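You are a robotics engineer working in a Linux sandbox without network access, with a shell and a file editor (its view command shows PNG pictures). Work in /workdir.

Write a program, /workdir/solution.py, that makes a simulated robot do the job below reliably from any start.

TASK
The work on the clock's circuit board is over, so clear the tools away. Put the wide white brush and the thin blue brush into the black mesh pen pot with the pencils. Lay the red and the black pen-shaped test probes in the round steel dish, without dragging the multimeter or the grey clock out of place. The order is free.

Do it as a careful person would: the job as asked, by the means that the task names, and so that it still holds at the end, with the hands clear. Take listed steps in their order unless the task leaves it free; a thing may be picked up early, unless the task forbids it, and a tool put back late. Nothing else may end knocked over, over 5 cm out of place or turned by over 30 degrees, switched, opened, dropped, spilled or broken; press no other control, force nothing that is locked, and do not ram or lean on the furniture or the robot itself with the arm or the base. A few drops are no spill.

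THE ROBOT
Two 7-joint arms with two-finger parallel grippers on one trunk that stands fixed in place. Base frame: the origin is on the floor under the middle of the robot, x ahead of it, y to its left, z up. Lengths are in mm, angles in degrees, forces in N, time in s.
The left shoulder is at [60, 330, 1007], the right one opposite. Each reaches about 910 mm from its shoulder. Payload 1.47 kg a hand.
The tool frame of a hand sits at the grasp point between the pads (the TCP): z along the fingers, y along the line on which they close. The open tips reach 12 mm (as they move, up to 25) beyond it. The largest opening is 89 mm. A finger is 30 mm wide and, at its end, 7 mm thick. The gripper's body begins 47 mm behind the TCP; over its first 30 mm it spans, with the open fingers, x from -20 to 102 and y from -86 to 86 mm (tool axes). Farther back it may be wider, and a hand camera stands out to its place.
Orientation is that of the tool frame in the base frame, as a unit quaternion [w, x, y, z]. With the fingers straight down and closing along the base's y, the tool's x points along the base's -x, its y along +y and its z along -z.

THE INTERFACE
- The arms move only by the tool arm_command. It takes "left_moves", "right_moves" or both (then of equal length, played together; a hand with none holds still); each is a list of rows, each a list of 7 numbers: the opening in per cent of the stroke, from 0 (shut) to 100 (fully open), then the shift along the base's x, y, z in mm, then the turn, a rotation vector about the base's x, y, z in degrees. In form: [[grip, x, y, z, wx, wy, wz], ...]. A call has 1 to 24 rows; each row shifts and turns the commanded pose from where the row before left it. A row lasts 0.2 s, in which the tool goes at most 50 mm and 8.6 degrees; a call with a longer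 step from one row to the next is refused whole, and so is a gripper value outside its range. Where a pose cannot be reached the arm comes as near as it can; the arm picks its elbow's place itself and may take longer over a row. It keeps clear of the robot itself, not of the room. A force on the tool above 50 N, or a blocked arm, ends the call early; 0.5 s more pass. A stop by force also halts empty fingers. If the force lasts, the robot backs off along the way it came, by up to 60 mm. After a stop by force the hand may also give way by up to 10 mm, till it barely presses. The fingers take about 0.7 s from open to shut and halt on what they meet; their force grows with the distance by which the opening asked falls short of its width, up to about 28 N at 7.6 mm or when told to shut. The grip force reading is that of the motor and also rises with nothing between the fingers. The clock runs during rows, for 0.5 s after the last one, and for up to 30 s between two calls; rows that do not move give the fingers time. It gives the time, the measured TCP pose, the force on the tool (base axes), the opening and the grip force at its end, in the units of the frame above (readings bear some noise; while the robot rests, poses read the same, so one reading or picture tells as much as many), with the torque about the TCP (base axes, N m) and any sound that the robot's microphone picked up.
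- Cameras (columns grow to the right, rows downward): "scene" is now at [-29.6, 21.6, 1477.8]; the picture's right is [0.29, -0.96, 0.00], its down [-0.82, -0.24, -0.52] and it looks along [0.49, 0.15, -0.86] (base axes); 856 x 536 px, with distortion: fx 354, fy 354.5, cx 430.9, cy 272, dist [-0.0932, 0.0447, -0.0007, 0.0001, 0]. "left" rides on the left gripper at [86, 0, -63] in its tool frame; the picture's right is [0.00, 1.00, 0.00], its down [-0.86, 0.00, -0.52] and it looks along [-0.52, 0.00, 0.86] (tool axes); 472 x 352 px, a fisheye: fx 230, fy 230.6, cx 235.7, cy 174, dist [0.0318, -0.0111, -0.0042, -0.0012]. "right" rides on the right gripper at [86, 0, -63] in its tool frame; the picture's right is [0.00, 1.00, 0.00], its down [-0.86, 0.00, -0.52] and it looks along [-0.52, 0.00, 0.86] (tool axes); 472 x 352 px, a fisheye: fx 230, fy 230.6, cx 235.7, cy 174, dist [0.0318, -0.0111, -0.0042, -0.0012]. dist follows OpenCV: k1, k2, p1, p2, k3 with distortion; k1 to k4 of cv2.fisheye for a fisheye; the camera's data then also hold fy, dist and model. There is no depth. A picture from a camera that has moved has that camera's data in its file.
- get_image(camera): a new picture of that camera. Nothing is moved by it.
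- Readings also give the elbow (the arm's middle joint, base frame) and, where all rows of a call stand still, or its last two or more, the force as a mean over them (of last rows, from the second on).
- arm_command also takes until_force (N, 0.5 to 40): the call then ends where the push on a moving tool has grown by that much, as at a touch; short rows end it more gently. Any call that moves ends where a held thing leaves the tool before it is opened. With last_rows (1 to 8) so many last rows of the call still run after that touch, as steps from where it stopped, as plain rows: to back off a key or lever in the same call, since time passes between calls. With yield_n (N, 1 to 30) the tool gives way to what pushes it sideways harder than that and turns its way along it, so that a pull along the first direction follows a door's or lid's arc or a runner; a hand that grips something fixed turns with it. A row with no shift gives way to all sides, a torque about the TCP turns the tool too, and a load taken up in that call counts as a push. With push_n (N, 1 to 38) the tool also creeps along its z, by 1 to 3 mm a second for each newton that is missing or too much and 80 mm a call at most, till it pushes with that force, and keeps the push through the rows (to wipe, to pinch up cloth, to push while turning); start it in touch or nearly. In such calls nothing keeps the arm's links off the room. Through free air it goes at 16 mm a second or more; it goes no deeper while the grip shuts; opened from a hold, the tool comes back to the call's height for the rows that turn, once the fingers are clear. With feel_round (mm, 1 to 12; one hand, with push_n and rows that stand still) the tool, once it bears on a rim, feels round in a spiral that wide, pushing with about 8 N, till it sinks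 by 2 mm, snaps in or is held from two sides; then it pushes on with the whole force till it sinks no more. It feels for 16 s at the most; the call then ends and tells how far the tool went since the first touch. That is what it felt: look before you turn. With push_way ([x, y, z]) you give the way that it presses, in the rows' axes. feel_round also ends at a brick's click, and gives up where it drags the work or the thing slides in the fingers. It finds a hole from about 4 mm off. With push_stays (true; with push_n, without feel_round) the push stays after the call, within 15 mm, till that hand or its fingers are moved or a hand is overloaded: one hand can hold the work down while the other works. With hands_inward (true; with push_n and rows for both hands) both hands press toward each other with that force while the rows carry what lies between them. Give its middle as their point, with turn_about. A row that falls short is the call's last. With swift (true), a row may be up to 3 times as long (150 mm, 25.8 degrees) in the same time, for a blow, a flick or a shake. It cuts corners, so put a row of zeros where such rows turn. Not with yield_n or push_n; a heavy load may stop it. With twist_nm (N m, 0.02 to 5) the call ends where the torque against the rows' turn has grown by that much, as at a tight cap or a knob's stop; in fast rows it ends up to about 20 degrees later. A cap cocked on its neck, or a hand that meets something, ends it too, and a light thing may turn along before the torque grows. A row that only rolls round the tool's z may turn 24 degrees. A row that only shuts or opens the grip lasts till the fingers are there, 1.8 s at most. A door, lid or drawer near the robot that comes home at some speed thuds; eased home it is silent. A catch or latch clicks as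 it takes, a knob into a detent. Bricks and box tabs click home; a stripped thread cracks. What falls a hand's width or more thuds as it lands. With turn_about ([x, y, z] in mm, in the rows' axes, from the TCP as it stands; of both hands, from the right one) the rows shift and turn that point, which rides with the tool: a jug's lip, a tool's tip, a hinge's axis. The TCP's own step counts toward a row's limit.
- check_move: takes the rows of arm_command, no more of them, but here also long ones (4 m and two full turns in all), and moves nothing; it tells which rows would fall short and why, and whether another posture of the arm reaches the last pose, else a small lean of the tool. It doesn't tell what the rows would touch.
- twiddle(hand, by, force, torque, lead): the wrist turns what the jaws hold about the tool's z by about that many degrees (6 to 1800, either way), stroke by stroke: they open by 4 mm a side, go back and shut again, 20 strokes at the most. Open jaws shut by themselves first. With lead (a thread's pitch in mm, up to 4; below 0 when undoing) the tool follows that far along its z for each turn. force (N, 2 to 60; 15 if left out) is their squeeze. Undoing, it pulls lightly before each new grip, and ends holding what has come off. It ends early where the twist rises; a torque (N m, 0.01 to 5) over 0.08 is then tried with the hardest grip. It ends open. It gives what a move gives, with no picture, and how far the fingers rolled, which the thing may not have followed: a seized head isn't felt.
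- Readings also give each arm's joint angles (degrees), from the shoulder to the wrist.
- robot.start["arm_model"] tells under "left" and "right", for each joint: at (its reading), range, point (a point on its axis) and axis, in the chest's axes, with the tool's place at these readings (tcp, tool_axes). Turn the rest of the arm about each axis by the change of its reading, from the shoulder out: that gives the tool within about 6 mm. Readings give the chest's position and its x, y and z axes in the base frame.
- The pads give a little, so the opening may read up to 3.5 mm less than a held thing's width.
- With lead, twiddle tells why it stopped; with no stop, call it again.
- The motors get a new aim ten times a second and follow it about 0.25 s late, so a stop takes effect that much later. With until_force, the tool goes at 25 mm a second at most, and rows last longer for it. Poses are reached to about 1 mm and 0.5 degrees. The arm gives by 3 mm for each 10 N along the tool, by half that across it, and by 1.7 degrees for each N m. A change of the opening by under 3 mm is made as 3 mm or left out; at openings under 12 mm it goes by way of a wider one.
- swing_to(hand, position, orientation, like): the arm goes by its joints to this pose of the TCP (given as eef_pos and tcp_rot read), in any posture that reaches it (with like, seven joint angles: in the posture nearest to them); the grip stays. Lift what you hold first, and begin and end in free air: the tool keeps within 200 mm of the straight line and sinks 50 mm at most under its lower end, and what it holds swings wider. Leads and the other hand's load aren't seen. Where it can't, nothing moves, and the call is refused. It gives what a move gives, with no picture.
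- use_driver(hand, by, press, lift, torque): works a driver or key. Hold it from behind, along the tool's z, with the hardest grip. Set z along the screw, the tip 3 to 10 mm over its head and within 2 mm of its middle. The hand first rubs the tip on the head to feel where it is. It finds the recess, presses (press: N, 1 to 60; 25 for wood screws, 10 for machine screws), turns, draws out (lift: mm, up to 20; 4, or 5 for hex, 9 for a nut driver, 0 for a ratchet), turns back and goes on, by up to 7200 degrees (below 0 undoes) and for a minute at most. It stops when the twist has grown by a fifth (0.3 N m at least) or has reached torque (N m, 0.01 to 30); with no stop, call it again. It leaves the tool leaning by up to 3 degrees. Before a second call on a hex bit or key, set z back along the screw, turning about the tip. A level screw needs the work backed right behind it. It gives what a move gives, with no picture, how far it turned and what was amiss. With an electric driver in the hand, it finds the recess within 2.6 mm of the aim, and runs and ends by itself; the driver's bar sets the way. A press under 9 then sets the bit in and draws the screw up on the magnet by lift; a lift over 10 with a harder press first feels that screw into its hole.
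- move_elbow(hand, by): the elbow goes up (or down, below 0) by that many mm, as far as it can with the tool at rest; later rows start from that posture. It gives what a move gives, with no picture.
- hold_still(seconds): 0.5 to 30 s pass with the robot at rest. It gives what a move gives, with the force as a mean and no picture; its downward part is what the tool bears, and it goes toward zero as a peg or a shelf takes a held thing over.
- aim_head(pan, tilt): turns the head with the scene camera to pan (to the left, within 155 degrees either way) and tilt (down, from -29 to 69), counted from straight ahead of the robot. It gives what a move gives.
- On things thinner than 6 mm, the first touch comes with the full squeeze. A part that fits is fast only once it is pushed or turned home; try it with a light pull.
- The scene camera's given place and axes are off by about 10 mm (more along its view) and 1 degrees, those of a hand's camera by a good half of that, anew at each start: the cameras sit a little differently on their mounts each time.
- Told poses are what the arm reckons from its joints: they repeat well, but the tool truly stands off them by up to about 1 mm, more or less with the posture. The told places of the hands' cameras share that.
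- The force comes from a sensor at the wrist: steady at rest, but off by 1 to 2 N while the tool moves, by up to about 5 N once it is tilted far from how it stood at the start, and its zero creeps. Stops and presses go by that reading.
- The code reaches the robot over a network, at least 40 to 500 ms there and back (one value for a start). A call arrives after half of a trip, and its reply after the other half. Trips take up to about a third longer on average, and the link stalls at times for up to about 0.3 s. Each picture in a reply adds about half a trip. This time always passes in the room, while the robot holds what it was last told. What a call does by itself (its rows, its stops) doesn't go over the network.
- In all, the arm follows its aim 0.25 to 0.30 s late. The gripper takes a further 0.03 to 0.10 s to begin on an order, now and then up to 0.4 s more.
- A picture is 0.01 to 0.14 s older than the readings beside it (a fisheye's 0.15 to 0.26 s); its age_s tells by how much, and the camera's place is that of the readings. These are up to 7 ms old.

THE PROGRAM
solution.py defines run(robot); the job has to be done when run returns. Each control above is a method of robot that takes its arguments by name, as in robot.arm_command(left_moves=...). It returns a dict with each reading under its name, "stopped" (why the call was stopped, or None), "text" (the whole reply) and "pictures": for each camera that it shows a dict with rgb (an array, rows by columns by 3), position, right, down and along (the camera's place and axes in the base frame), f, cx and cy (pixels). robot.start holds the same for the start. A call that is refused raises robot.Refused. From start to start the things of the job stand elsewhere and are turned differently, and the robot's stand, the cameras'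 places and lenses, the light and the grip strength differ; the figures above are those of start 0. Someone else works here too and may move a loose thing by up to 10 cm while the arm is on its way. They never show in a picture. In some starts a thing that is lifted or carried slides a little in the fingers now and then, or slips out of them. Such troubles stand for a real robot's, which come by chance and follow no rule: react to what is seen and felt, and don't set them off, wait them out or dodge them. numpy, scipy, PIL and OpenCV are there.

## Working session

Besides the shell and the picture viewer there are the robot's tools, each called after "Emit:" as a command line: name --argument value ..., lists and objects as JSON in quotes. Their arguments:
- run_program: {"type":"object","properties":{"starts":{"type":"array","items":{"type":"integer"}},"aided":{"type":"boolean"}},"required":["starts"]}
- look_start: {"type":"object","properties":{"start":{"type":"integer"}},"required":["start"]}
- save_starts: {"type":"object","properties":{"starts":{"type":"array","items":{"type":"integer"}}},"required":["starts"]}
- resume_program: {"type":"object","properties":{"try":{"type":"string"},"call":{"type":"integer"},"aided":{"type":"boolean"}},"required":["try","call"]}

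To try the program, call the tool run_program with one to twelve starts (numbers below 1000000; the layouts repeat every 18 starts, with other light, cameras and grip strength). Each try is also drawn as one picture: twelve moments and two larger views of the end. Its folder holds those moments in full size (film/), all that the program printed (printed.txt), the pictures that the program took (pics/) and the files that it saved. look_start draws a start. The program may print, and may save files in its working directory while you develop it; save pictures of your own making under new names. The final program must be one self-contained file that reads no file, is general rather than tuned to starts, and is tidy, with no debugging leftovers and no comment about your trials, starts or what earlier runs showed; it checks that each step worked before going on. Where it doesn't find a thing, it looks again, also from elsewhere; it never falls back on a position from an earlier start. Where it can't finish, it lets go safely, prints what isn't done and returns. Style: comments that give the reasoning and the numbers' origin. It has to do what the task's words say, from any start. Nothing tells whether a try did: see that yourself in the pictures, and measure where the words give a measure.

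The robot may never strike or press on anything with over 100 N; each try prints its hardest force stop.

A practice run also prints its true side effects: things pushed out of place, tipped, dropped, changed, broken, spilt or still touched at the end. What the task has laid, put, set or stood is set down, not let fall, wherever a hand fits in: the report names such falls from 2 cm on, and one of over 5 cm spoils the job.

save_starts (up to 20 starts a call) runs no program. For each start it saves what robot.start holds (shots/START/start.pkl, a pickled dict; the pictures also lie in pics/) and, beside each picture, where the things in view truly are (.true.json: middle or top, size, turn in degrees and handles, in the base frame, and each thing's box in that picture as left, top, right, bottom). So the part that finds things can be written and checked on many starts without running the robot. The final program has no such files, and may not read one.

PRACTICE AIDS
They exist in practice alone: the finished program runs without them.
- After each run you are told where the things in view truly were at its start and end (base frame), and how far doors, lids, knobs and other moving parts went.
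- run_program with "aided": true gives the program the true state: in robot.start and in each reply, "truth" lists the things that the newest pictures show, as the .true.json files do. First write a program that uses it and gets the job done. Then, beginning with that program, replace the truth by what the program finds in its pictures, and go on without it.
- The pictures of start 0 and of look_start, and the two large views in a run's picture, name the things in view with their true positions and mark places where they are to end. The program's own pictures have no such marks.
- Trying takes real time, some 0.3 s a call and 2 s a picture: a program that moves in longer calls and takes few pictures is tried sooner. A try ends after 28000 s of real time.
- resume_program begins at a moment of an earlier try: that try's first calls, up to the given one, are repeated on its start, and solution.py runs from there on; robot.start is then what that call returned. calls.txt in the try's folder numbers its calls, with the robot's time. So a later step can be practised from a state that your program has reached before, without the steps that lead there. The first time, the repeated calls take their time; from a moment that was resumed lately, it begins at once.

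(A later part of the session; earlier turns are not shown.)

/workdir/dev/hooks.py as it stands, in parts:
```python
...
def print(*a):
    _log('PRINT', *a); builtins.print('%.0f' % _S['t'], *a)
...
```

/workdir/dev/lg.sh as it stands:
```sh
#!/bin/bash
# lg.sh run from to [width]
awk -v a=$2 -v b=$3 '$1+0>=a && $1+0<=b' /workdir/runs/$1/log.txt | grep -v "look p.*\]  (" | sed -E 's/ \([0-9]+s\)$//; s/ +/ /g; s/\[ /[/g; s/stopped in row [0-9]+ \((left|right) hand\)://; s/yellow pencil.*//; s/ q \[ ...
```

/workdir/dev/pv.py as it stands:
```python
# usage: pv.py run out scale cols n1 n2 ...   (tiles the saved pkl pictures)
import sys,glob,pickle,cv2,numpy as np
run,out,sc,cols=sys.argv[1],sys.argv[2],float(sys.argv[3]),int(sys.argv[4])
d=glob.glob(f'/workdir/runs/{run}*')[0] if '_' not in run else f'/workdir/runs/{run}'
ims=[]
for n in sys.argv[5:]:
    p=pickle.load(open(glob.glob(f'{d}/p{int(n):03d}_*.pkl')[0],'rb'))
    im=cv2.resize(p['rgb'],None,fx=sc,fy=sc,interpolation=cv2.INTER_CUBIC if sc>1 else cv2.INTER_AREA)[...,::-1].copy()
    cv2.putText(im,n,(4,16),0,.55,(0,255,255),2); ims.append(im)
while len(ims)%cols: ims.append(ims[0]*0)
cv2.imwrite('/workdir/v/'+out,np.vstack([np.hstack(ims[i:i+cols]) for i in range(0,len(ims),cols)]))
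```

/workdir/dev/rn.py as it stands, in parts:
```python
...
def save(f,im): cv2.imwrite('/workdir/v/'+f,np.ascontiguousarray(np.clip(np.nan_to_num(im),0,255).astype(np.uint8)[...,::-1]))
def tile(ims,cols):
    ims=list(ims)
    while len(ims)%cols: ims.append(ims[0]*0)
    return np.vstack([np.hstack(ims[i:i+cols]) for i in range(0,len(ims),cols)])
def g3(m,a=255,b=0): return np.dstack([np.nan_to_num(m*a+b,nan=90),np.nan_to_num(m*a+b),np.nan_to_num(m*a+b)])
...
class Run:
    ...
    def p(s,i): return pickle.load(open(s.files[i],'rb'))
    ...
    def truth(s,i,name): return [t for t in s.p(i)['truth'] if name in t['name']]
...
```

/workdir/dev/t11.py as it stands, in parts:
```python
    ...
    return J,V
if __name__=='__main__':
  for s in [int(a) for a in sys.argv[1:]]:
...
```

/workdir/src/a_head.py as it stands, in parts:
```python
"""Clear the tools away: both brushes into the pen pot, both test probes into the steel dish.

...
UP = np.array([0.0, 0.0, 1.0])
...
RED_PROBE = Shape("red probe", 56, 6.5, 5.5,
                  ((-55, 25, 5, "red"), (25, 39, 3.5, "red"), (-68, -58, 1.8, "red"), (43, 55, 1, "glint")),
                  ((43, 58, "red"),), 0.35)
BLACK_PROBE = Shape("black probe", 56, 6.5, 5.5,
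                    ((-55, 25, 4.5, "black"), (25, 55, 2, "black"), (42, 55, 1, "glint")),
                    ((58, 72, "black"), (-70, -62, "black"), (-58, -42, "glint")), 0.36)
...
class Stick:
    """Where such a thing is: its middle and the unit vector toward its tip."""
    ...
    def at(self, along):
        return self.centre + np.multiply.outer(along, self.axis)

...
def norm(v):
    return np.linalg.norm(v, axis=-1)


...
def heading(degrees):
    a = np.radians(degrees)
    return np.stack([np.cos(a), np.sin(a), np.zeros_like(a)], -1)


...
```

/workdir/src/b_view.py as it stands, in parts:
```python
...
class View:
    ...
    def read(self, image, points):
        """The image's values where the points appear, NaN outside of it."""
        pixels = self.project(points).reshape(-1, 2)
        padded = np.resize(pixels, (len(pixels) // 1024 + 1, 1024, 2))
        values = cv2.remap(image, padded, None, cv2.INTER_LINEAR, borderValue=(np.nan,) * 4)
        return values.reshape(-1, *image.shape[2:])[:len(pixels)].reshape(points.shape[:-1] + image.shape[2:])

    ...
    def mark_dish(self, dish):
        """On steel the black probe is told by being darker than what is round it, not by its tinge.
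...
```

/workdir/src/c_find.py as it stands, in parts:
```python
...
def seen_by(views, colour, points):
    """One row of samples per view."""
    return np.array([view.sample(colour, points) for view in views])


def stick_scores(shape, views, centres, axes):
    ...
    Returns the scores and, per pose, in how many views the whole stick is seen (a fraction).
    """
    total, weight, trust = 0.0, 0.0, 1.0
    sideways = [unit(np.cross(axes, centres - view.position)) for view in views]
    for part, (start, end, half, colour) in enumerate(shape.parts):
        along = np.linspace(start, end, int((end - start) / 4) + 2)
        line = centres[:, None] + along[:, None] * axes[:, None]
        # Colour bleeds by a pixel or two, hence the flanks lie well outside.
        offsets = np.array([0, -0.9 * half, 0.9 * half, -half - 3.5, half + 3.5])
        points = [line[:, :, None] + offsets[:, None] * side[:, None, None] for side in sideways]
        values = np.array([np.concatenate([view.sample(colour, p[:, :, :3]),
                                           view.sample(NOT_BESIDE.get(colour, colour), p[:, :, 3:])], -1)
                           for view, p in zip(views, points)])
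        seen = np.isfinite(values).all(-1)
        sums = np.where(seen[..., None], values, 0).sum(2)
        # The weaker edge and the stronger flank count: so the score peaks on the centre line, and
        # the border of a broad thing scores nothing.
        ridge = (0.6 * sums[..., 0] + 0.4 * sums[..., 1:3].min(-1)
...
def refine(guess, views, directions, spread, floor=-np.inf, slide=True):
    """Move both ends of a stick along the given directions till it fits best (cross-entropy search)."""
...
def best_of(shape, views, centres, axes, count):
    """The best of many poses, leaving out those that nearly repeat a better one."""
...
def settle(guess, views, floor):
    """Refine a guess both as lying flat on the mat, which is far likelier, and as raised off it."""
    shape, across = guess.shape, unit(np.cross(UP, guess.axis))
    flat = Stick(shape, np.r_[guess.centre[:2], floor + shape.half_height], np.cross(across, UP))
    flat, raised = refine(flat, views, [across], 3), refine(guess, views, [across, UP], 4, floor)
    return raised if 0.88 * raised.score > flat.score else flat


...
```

```bash
cd /workdir && grep -h "calib\|survey floor" runs/009_start*/log.txt | cut -c1-90;  dev/lg.sh 009_start6 460 800 150| grep -v "swing\|follow\|feel\|jaws\|PRINT"
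```

```text
   20 calib [-1.34, 4.77, 4.32, 0.01, -0.21, 0.22] 753.3 0.53
   47 calib [2.86, -0.51, -5.28, 0.5, -0.13, 0.59] 753.2 0.43
   51 survey floor 753.3 edges 448.0 -304.0 596.0 (130s)
   22 calib [-1.73, -6.65, -0.24, 0.17, -0.19, 0.17] 753.1 0.33
   50 calib [-0.1, 6.21, 4.66, -0.39, -0.23, -0.1] 752.3 0.43
   54 survey floor 752.7 edges 406.0 -304.0 596.0 (131s)
   25 calib [-2.9, -0.24, 3.07, 0.08, 0.16, 0.35] 753.2 0.27
   62 calib [3.72, -3.4, -9.22, 0.12, -0.33, 0.03] 752.7 0.46
   67 survey floor 752.9 edges 492.0 -304.0 596.0 (133s)
   20 calib [5.02, 1.88, -1.84, 0.58, 0.47, -0.05] 753.6 0.42
   50 calib [4.76, -2.14, 7.85, -0.39, -0.14, -0.2] 752.4 0.41
   54 survey floor 753.0 edges 492.0 -254.0 646.0 (131s)
   23 calib [3.06, 3.71, -4.78, -0.17, 0.18, 0.3] 752.9 0.34
   58 calib [-0.06, 3.02, -3.79, 0.32, 0.42, -0.74] 753.3 0.52
   63 survey floor 753.1 edges 448.0 -256.0 644.0 (143s)
   23 calib [3.08, 4.55, -6.32, -0.43, 0.32, -0.02] 753.4 0.49
   55 calib [5.0, -3.83, 11.16, 0.3, 0.02, -0.3] 751.3 0.41
   59 survey floor 752.3 edges 492.0 -254.0 646.0 (141s)
 464 seen blue brush [624.6 -59.7 755.3] [87 50 0] sc 0.97 apart 1.6
 470 seen blue brush [623.6 -59. 755.3] [88 48 0] sc 0.92 apart 2.7
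 478 pick_up held [-53.8 0. 22.9] [100. 0. 0.]
 490 look p052 right cam [724. -232.2 1034.7] fine b[666, -186, 853]y-40t90
 500 find_home pot True [667.4 -187.8 752.3] sc 0.40 n3 
 500 find_stick blue brush [689.6 -204.8 865.3] [37 -30 88] sc 0.32 home False
 500 choose_grip right pot cost 7 grip 0 s 50 [697.3 -211. 916.8] z [68. -55. -48.] x [-37. 30. -88.]
 512 seen blue brush [687.3 -204.3 861.4] [37 -30 88] sc 0.00 apart 4.6
 512 pick_up SETBACK the blue brush is not where it was
 531 find_home pot True [668.5 -188.1 752.3] sc 0.50 n3 
 531 find_stick blue brush [655.3 -177.6 857.2] [-36 -3 93] sc 0.52 home True
 548 find_stick white brush [680.9 156. 775.9] [-96 15 -22] sc 0.76 home False
 548 choose_grip right pot cost 193 grip 28 s 50 [627.7 162.3 784.8] z [46. 6. -88.] x [88. -17. 45.]
 559 seen white brush [678.3 156.6 775.3] [-96 16 -22] sc 0.82 apart 2.8
 565 seen white brush [678.6 156.5 775.4] [-96 16 -22] sc 0.83 apart 0.3
 574 pick_up held [42.8 0. 34. ] [-97. 0. -24.]
 586 look p064 right cam [573.3 -210.2 987.3] flat b[673, -155, 991]y25t85
 597 find_home pot True [664.1 -185.6 752.3] sc 0.37 n2 
 597 seen white brush [671.8 -157.6 988.5] [9 2 100] sc 0.27 apart 5.3
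 597 see_in_hand [46.2 -0.5 33.6] [-97. -4. -25.] world white brush [671.8 -157.6 988.5] [9 2 100] sc 0.00
 606 look p067 right cam [566.9 -214.6 978.7] flat b[665, -158, 993]y112t90
 613 look p068 left cam [493.2 25.5 1134.5] flat b[665, -158, 993]y111t90
 617 find_home pot True [678.1 -173.4 752.3] sc 0.34 n2 
 617 seen white brush [663.5 -158.6 990.1] [-1 0 100] sc 0.29 apart 2.9
 617 see_in_hand [45.8 1.8 34.6] [-96. -4. -26.] world white brush [663.5 -158.6 990.1] [-1 0 100] sc 0.00
 640 look p070 right cam [610.8 -114.9 987.5] flat b[668, -215, 991]y-93t85
 656 lower True cost 114 z [26. -0. -97.] x [96. 4. 26.] off [0.1 -0.2 4.4] white brush [628.2 -60. 761.2] [-100 0 -1] sc 0.00
 667 look p071 right cam [717.2 -260.1 1035. ] flat b[625, -59, 757]y-179t0
 678 find_home pot True [666.2 -188.4 752.3] sc 0.42 n3 
 678 find_stick blue brush [658.2 -176.8 841. ] [-37 15 92] sc 0.52 home True
 696 find_home pot True [571.8 -63.8 752.3] sc 0.34 n3 
 696 find_stick white brush [626.4 -58.5 756.3] [-100 -3 0] sc 0.75 home False
 696 choose_grip right pot cost inf 
 696 choose_grip right mat cost inf 
 705 choose_grip left mat cost inf 
 719 find_home pot True [667.8 -187.5 752.3] sc 0.47 n3 
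 719 find_stick blue brush [654. -174.1 848.9] [-49 14 86] sc 0.54 home True
 738 find_home pot True [570.6 -65.5 752.3] sc 0.33 n3 
 738 find_stick white brush [627.2 -58.5 756.3] [-100 -3 0] sc 0.77 home False
 738 choose_grip right pot cost inf 
 738 choose_grip right mat cost inf 
 746 choose_grip left mat cost inf 
 760 find_home pot True [667.8 -188. 752.3] sc 0.47 n3 
 760 find_stick blue brush [692.4 -211.2 865.8] [20 -44 88] sc 0.29 home False
 760 choose_grip right pot cost 4 grip 0 s 54 [697.4 -222.1 920.8] z [36. -80. -48.] x [20. -44. 88.]
 776 seen blue brush [690. -201.8 848.2] [23 -42 88] sc 0.01 apart 20.5
 776 pick_up SETBACK the blue brush is not where it was
 792 find_home pot True [668.5 -187.1 752.3] sc 0.50 n3 
 792 find_stick blue brush [691.1 -201.7 844.1] [29 -53 80] sc 0.47 home True
```

```bash
cd /workdir && dev/lg.sh 009_start6 472 490 260; grep -h "^ *2[89][0-9] " runs/009_start2/log.txt | tail -5 | cut -c1-250; grep -n "left the tool" runs/009_start[26]/calls.txt | cut -c1-300; tail -n +1 runs/009_start6/calls.txt | sed -n '262,268p' | cut -c1-250; python dev/pv.py 009_start6 a.png 1 3 52 53 54 65 66 68 74 75 76
```

```text
 472 feel to [671. -33.1 783.3] right [670.8 -33.8 782.5] gap 18.4 F [-0.3, 0.2, -0.2] 
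 474 feel to [671. -33.1 771.3] right [670.8 -33.4 778.4] gap 18.4 F [-0.2, 0.0, 0.4]  the force on the too
 475 follow right [670.8 -33.4 778.4] gap 18.4 F [-0.4, 0.1, 0.0] 
 476 jaws right [670.8 -33.3 778.5] gap 6.0 F [-0.5, 0.1, 0.0] 
 478 follow right [670.9 -33.8 863.6] gap 6.0 F [0.0, -0.1, -0.4] 
 478 pick_up held [-53.8 0. 22.9] [100. 0. 0.]
 485 follow SETBACK the blue brush slipped out of the fingers
 485 PRINT Setback: the blue brush slipped out of the fingers.
 490 look p052 right cam [724. -232.2 1034.7] fine b[666, -186, 853]y-40t90
  286 PRINT Setback: the pot is not where it was.
  294 follow right [ 691.  -233.5  851.3] q [   6   39    3   80   -1   60 -110] gap 5.6 F [0.1, -0.2, 0.3]   (11s)
  296 feel SETBACK the blue brush slipped out of the fingers
  296 lower SETBACK the blue brush slipped out of the fingers
  296 PRINT the blue brush slipped out of the fingers
262 499.0 s swing_to
263 500.2 s hold_still
264 500.4 s get_image
265 509.0 s arm_command
266 511.3 s swing_to
267 512.5 s hold_still
268 512.7 s get_image
```

View /workdir/v/a.png

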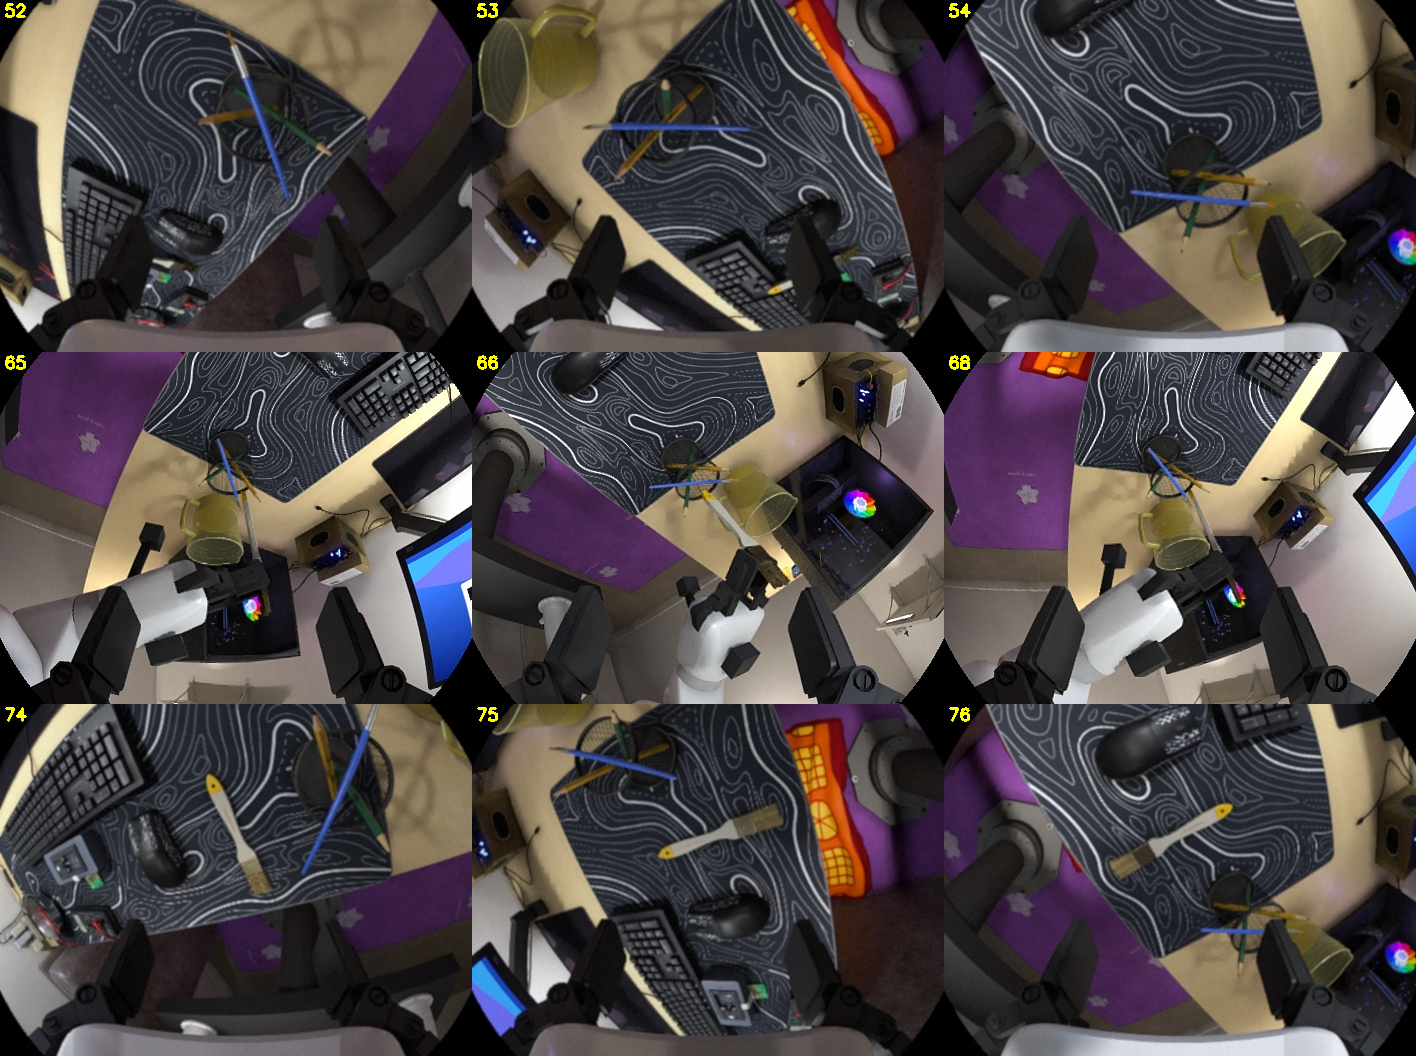

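```bash
cd /workdir && cat > dev/u3.py <<'E'
from rn import *
ims=[]
def rect(R,i,name,near):
    v=R.v(i); t=min(R.truth(i,name),key=lambda t:norm(np.array(t['centre'])-near)); c=np.array(t['centre']); a=heading(t['yaw']); b=np.cross(UP,a)
    P=c+np.arange(-75,75,.2)[None,:,None]*a+np.arange(-12,12,.2)[:,None,None]*b
    out=[]
    for im in (v.rgb*2.0,g3(v.maps['black'],200),g3(v.maps['glint'])):
        o=np.nan_to_num(v.read(im.astype(np.float32),P)).copy(); o[:6,25::50]=255; o[:14,375]=(0,255,0); out.append(o)
    return np.hstack([out[0],np.vstack([cv2.resize(o,None,fx=1,fy=.5) for o in out[1:]])])
R=Run('008'); ims+=[rect(R,16,'probe',[739,515,759]),rect(R,25,'probe',[607,271,759]),rect(R,17,'probe',[580,433,833]),rect(R,26,'probe',[570,458,833])]
R=Run('009_start3'); ims+=[rect(R,25,'probe',[699,329,759]),rect(R,24,'probe',[699,329,759]),rect(R,21,'probe',[699,329,759]),rect(R,13,'probe',[705,350,759])]
R=Run('009_start5'); ims+=[rect(R,16,'probe',[755,530,759])]
save('a.png',np.vstack(ims))
E
cd dev && python u3.py
```

```text
(no output)
```

View /workdir/v/a.png

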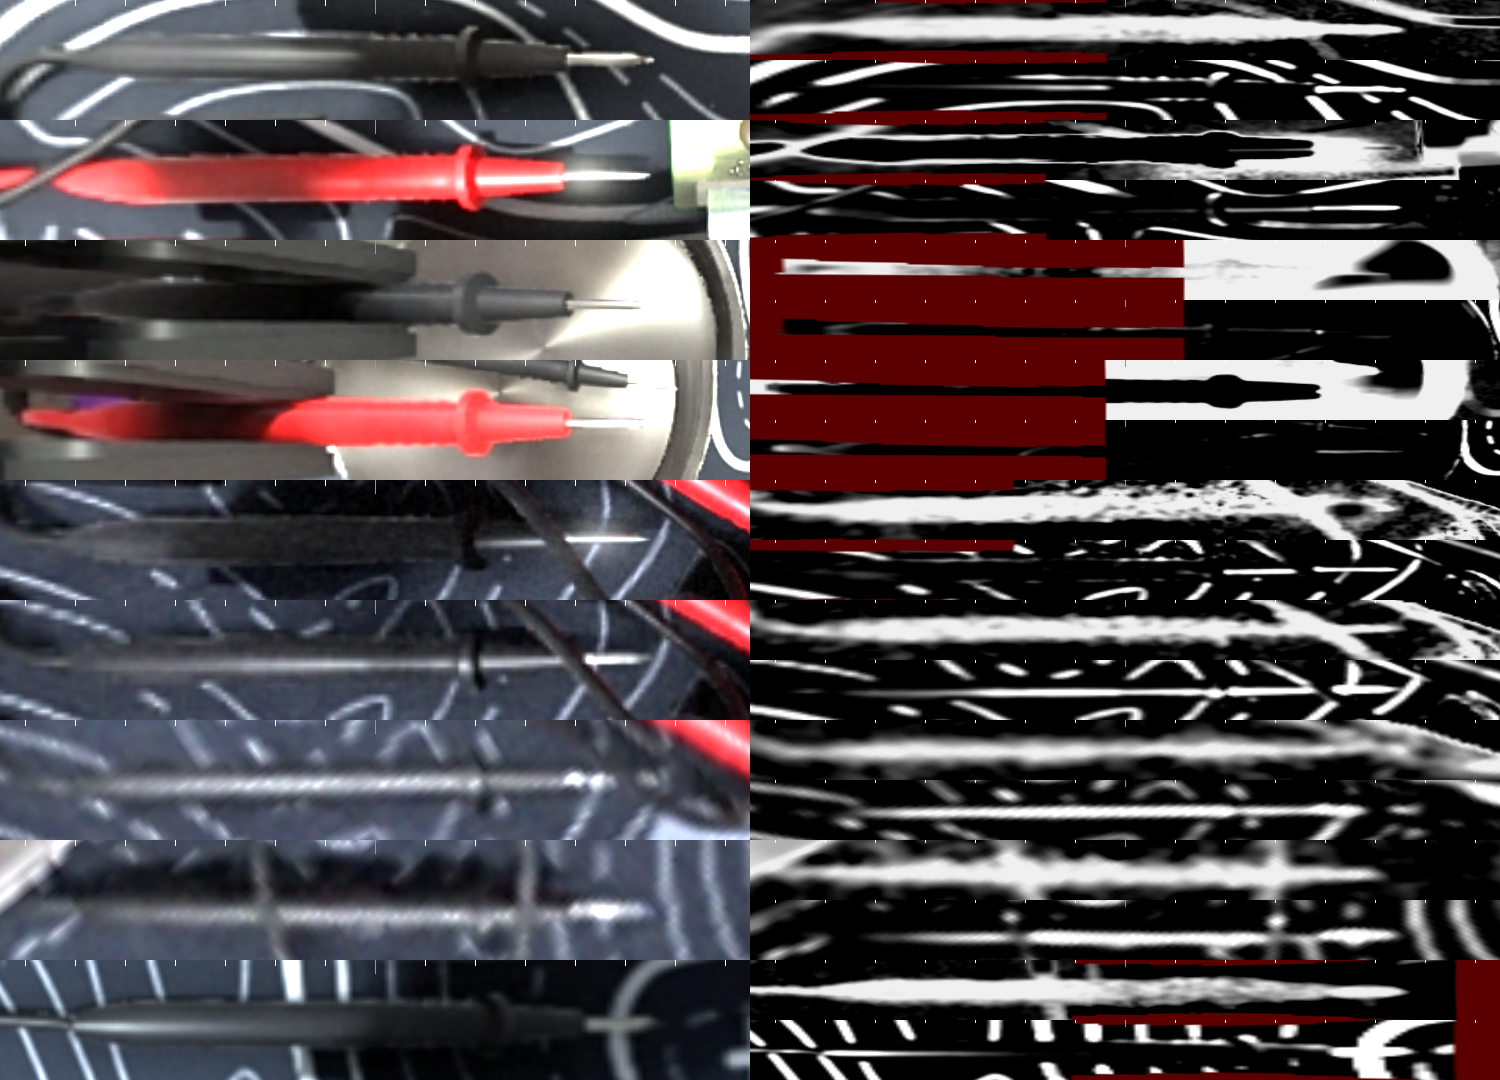

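```bash
cd /workdir && cat > dev/u4.py <<'E'
from rn import *
import re
def cases(R,name):
    # yields (kind, picture ids) from the log
    ids=[]; out=[]
    for l in R.log.splitlines():
        m=re.search(r'look p(\d+)',l)
        if m: ids.append(int(m.group(1)))
        if 'find_stick '+name in l and ids[-1]>=R.nsurvey and ('round',tuple(ids[-3:])) not in out: out.append(('round',tuple(ids[-3:])))
        if '  seen '+name in l: out.append(('close',(ids[-1],)))
    return out
def true_stick(R,V,i,sh):
    best=None
    for t in R.truth(i,'test probe'):
        s=Stick(sh,np.array(t['centre'],float),heading(t['yaw'])); red=np.nanmean(seen_by(V,'red',s.at(np.arange(-30,20,3.))))
        k=red if sh is RED_PROBE else -red
        if best is None or k>best[0]: best=(k,s)
    return best[1]
def load(names,sh):
    D=[]
    for n in names:
        R=Run(n); dish=[t for i in range(R.nsurvey) for t in R.truth(i,'dish')][0]['centre']; dish=np.array([*dish[:2],R.floor])
        for kind,ids in cases(R,sh.name):
            V=[R.v(i) for i in ids]
            for v in V: v.mark_dish(dish)
            t=true_stick(R,V,ids[-1],sh)
            for v in V: v.maps={k:v.maps[k] for k in ('black','not mat','glint','red')}; v.rgb=None; v.picture['rgb']=None
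            D.append((n,kind,ids,V,t,R.floor,dish))
    return D
def test(D,sh,verbose=False):
    E={'round':[],'close':[],'dish':[]}
    for n,kind,ids,V,t,floor,dish in D:
        indish=norm(t.centre[:2]-dish[:2])<50
        across=np.cross(UP,t.axis)
        if kind=='round':
            line=t.at(np.arange(-40.,41,4)); s=max([settle(best_of(sh,V,line,np.tile(g*t.axis,(21,1)),1)[0],V,floor) for g in(1,-1)],key=lambda s:s.score)
        else: s=refine(Stick(sh,t.centre-6*t.axis+across,t.axis),V,[across],2.5)
        e=(s.centre-t.centre)@t.axis; E['dish' if indish else kind].append('%.0f%s/%.0f'%(e,'' if s.axis@t.axis>0 else 'F',100*s.score))
    for k in E: print('  ',k,' '.join(E[k]))
if __name__=='__main__':
    D=load(['008']+[f'009_start{i}' for i in range(1,7)],BLACK_PROBE)
    B=BLACK_PROBE
    test(D,B)
    import dataclasses as dc
    src=open('/workdir/src/c_find.py').read()
    exec(src.replace('''        offsets = np.array([0, -0.9 * half, 0.9 * half, -half - 3.5, half + 3.5])
        points = [line[:, :, None] + offsets[:, None] * side[:, None, None] for side in sideways]''','''        points = [line[:, :, None] + np.array([0, -0.9 * half, 0.9 * half, -half - m, half + m])[:, None] * side[:, None, None] for side,m in zip(sideways,[MARG*norm(centres.mean(0)-v.position)/v.picture['f'] for v in views])]'''))
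    for MARG in (3.0,2.2):
      for parts,gaps in ((((-42,22,4.5,'black'),(-58,-46,2.8,'black'),(24,38,3,'black'),(40,55,1,'black'),(40,55,.7,'glint')),((58,70,'black'),(57,66,'glint'))),
                       (((-42,22,4.5,'black'),(-58,-46,2.8,'black'),(24,38,3,'black'),(40,55,1,'black'),(40,55,.7,'glint')),((58,70,'black'),(-58,-44,'glint'))),
                       (((-42,22,4.5,'black'),(-58,-46,2.8,'black'),(-72,-62,1.5,'black'),(24,38,3,'black'),(40,55,1,'black'),(40,55,.7,'glint')),((58,70,'black'),))):
        print(MARG,len(parts),gaps); test(D,dc.replace(B,parts=parts,gaps=gaps))
E
cd dev && time python u4.py 2>&1 | grep -v Warn
```

```text
  s=Stick(sh,np.array(t['centre'],float),heading(t['yaw'])); red=np.nanmean(seen_by(V,'red',s.at(np.arange(-30,20,3.))))
   round -4/68 -4/72 -1/83 -3/73 -2/74 -14/71 -2/80 -4/72 1/77
   close -1/91 -10/0 -2/97 -4/115 -9/0 -10/0 -13/0 -5/0 -10/-7 -12/91 -9/48 -1/95 -4/77 -10/0 -10/0 0/97 1/85
   dish 2/56 1/45 -1/49 -1/42 -18F/43 3/30 2/59 -25F/59 -32F/52 -1/46 -1/39 -18F/44 -19F/39 0/46 2/47
3.0 5 ((58, 70, 'black'), (57, 66, 'glint'))
   round -2/75 -2/75 -0/83 -2/78 -1/79 -18F/75 0/84 -1/76 1/75
   close -1/92 -10/0 0/94 1/99 -10/0 -10/0 -10/0 -9/0 -10/0 -4/86 -19/67 -0/96 0/75 -10/0 -10/0 1/71 2/36
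   dish -0/54 -1/45 -3/48 -3/41 13/39 -3/29 -16F/57 -13F/59 1/60 2/45 -0/39 -18F/44 -19F/36 -2/43 38/45
3.0 5 ((58, 70, 'black'), (-58, -44, 'glint'))
   round -2/73 -5/75 -1/84 -2/77 -1/78 -13/73 -1/83 -4/76 1/76
   close -1/91 -10/0 0/95 -2/101 -10/0 -10/0 -10/0 -7/0 -6/0 -8/86 -19/68 -0/98 0/76 -10/0 -10/0 1/72 2/37
   dish -0/54 -1/44 -3/48 -3/41 13/39 -3/29 -18F/57 -20F/58 1/61 2/45 -0/39 -18F/44 -19F/37 -2/44 -1/45
3.0 6 ((58, 70, 'black'),)
   round -1/74 -2/74 1/78 -2/78 1/78 -18F/70 -0/83 -3/76 0/72
   close -1/87 -10/0 0/89 1/96 -9/0 -10/0 -5/0 5/0 -19/2 1/84 -19/63 -0/96 0/77 -10/0 -10/0 1/66 2/41
   dish -0/54 -1/45 -3/48 -3/41 11/38 -3/29 5/61 -13F/59 4/57 2/45 -0/38 -17F/43 13/38 -9/44 -2/45
2.2 5 ((58, 70, 'black'), (57, 66, 'glint'))
   round -3/68 -1/67 -0/74 -1/72 0/73 -17F/69 -0/78 -1/68 1/63
   close -1/80 -10/0 0/85 0/85 -10/0 -10/0 -10/0 -9/0 -10/0 -2/77 -19/62 0/89 0/66 -10/0 -10/0 2/58 1/29
   dish 1/50 -1/41 -1/42 -2/38 6/31 2/28 -15F/54 -14F/53 4/51 2/39 0/32 -18F/40 12/35 34/36 37/41
2.2 5 ((58, 70, 'black'), (-58, -44, 'glint'))
   round -3/66 -5/67 -1/75 -2/71 -2/73 -11/68 -0/77 -4/68 0/64
   close -1/79 -10/0 0/86 0/86 -10/0 -10/0 -10/0 -7/0 -6/0 -5/77 -19/63 0/90 1/67 -10/0 -10/0 1/58 1/30
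   dish 1/51 -1/41 -1/42 -2/38 11/31 2/28 -18F/52 -19F/54 1/60 2/39 0/35 -19F/41 -19F/34 -1/39 21/41
2.2 6 ((58, 70, 'black'),)
   round 0/67 -0/66 1/69 -1/72 0/73 -17F/65 -0/77 -3/68 1/60
   close -1/75 -10/0 1/81 0/81 -8/0 -10/0 -6/0 4/0 -10/0 -1/77 -19/59 -0/89 0/67 -10/0 -10/0 1/51 1/34
   dish 1/51 -1/42 -1/42 -2/38 6/31 2/28 -18F/55 -16F/53 4/52 2/39 1/35 -17F/40 13/33 -1/39 36/39
real	1m16.948s
user	1m15.768s
sys	0m0.553s
```

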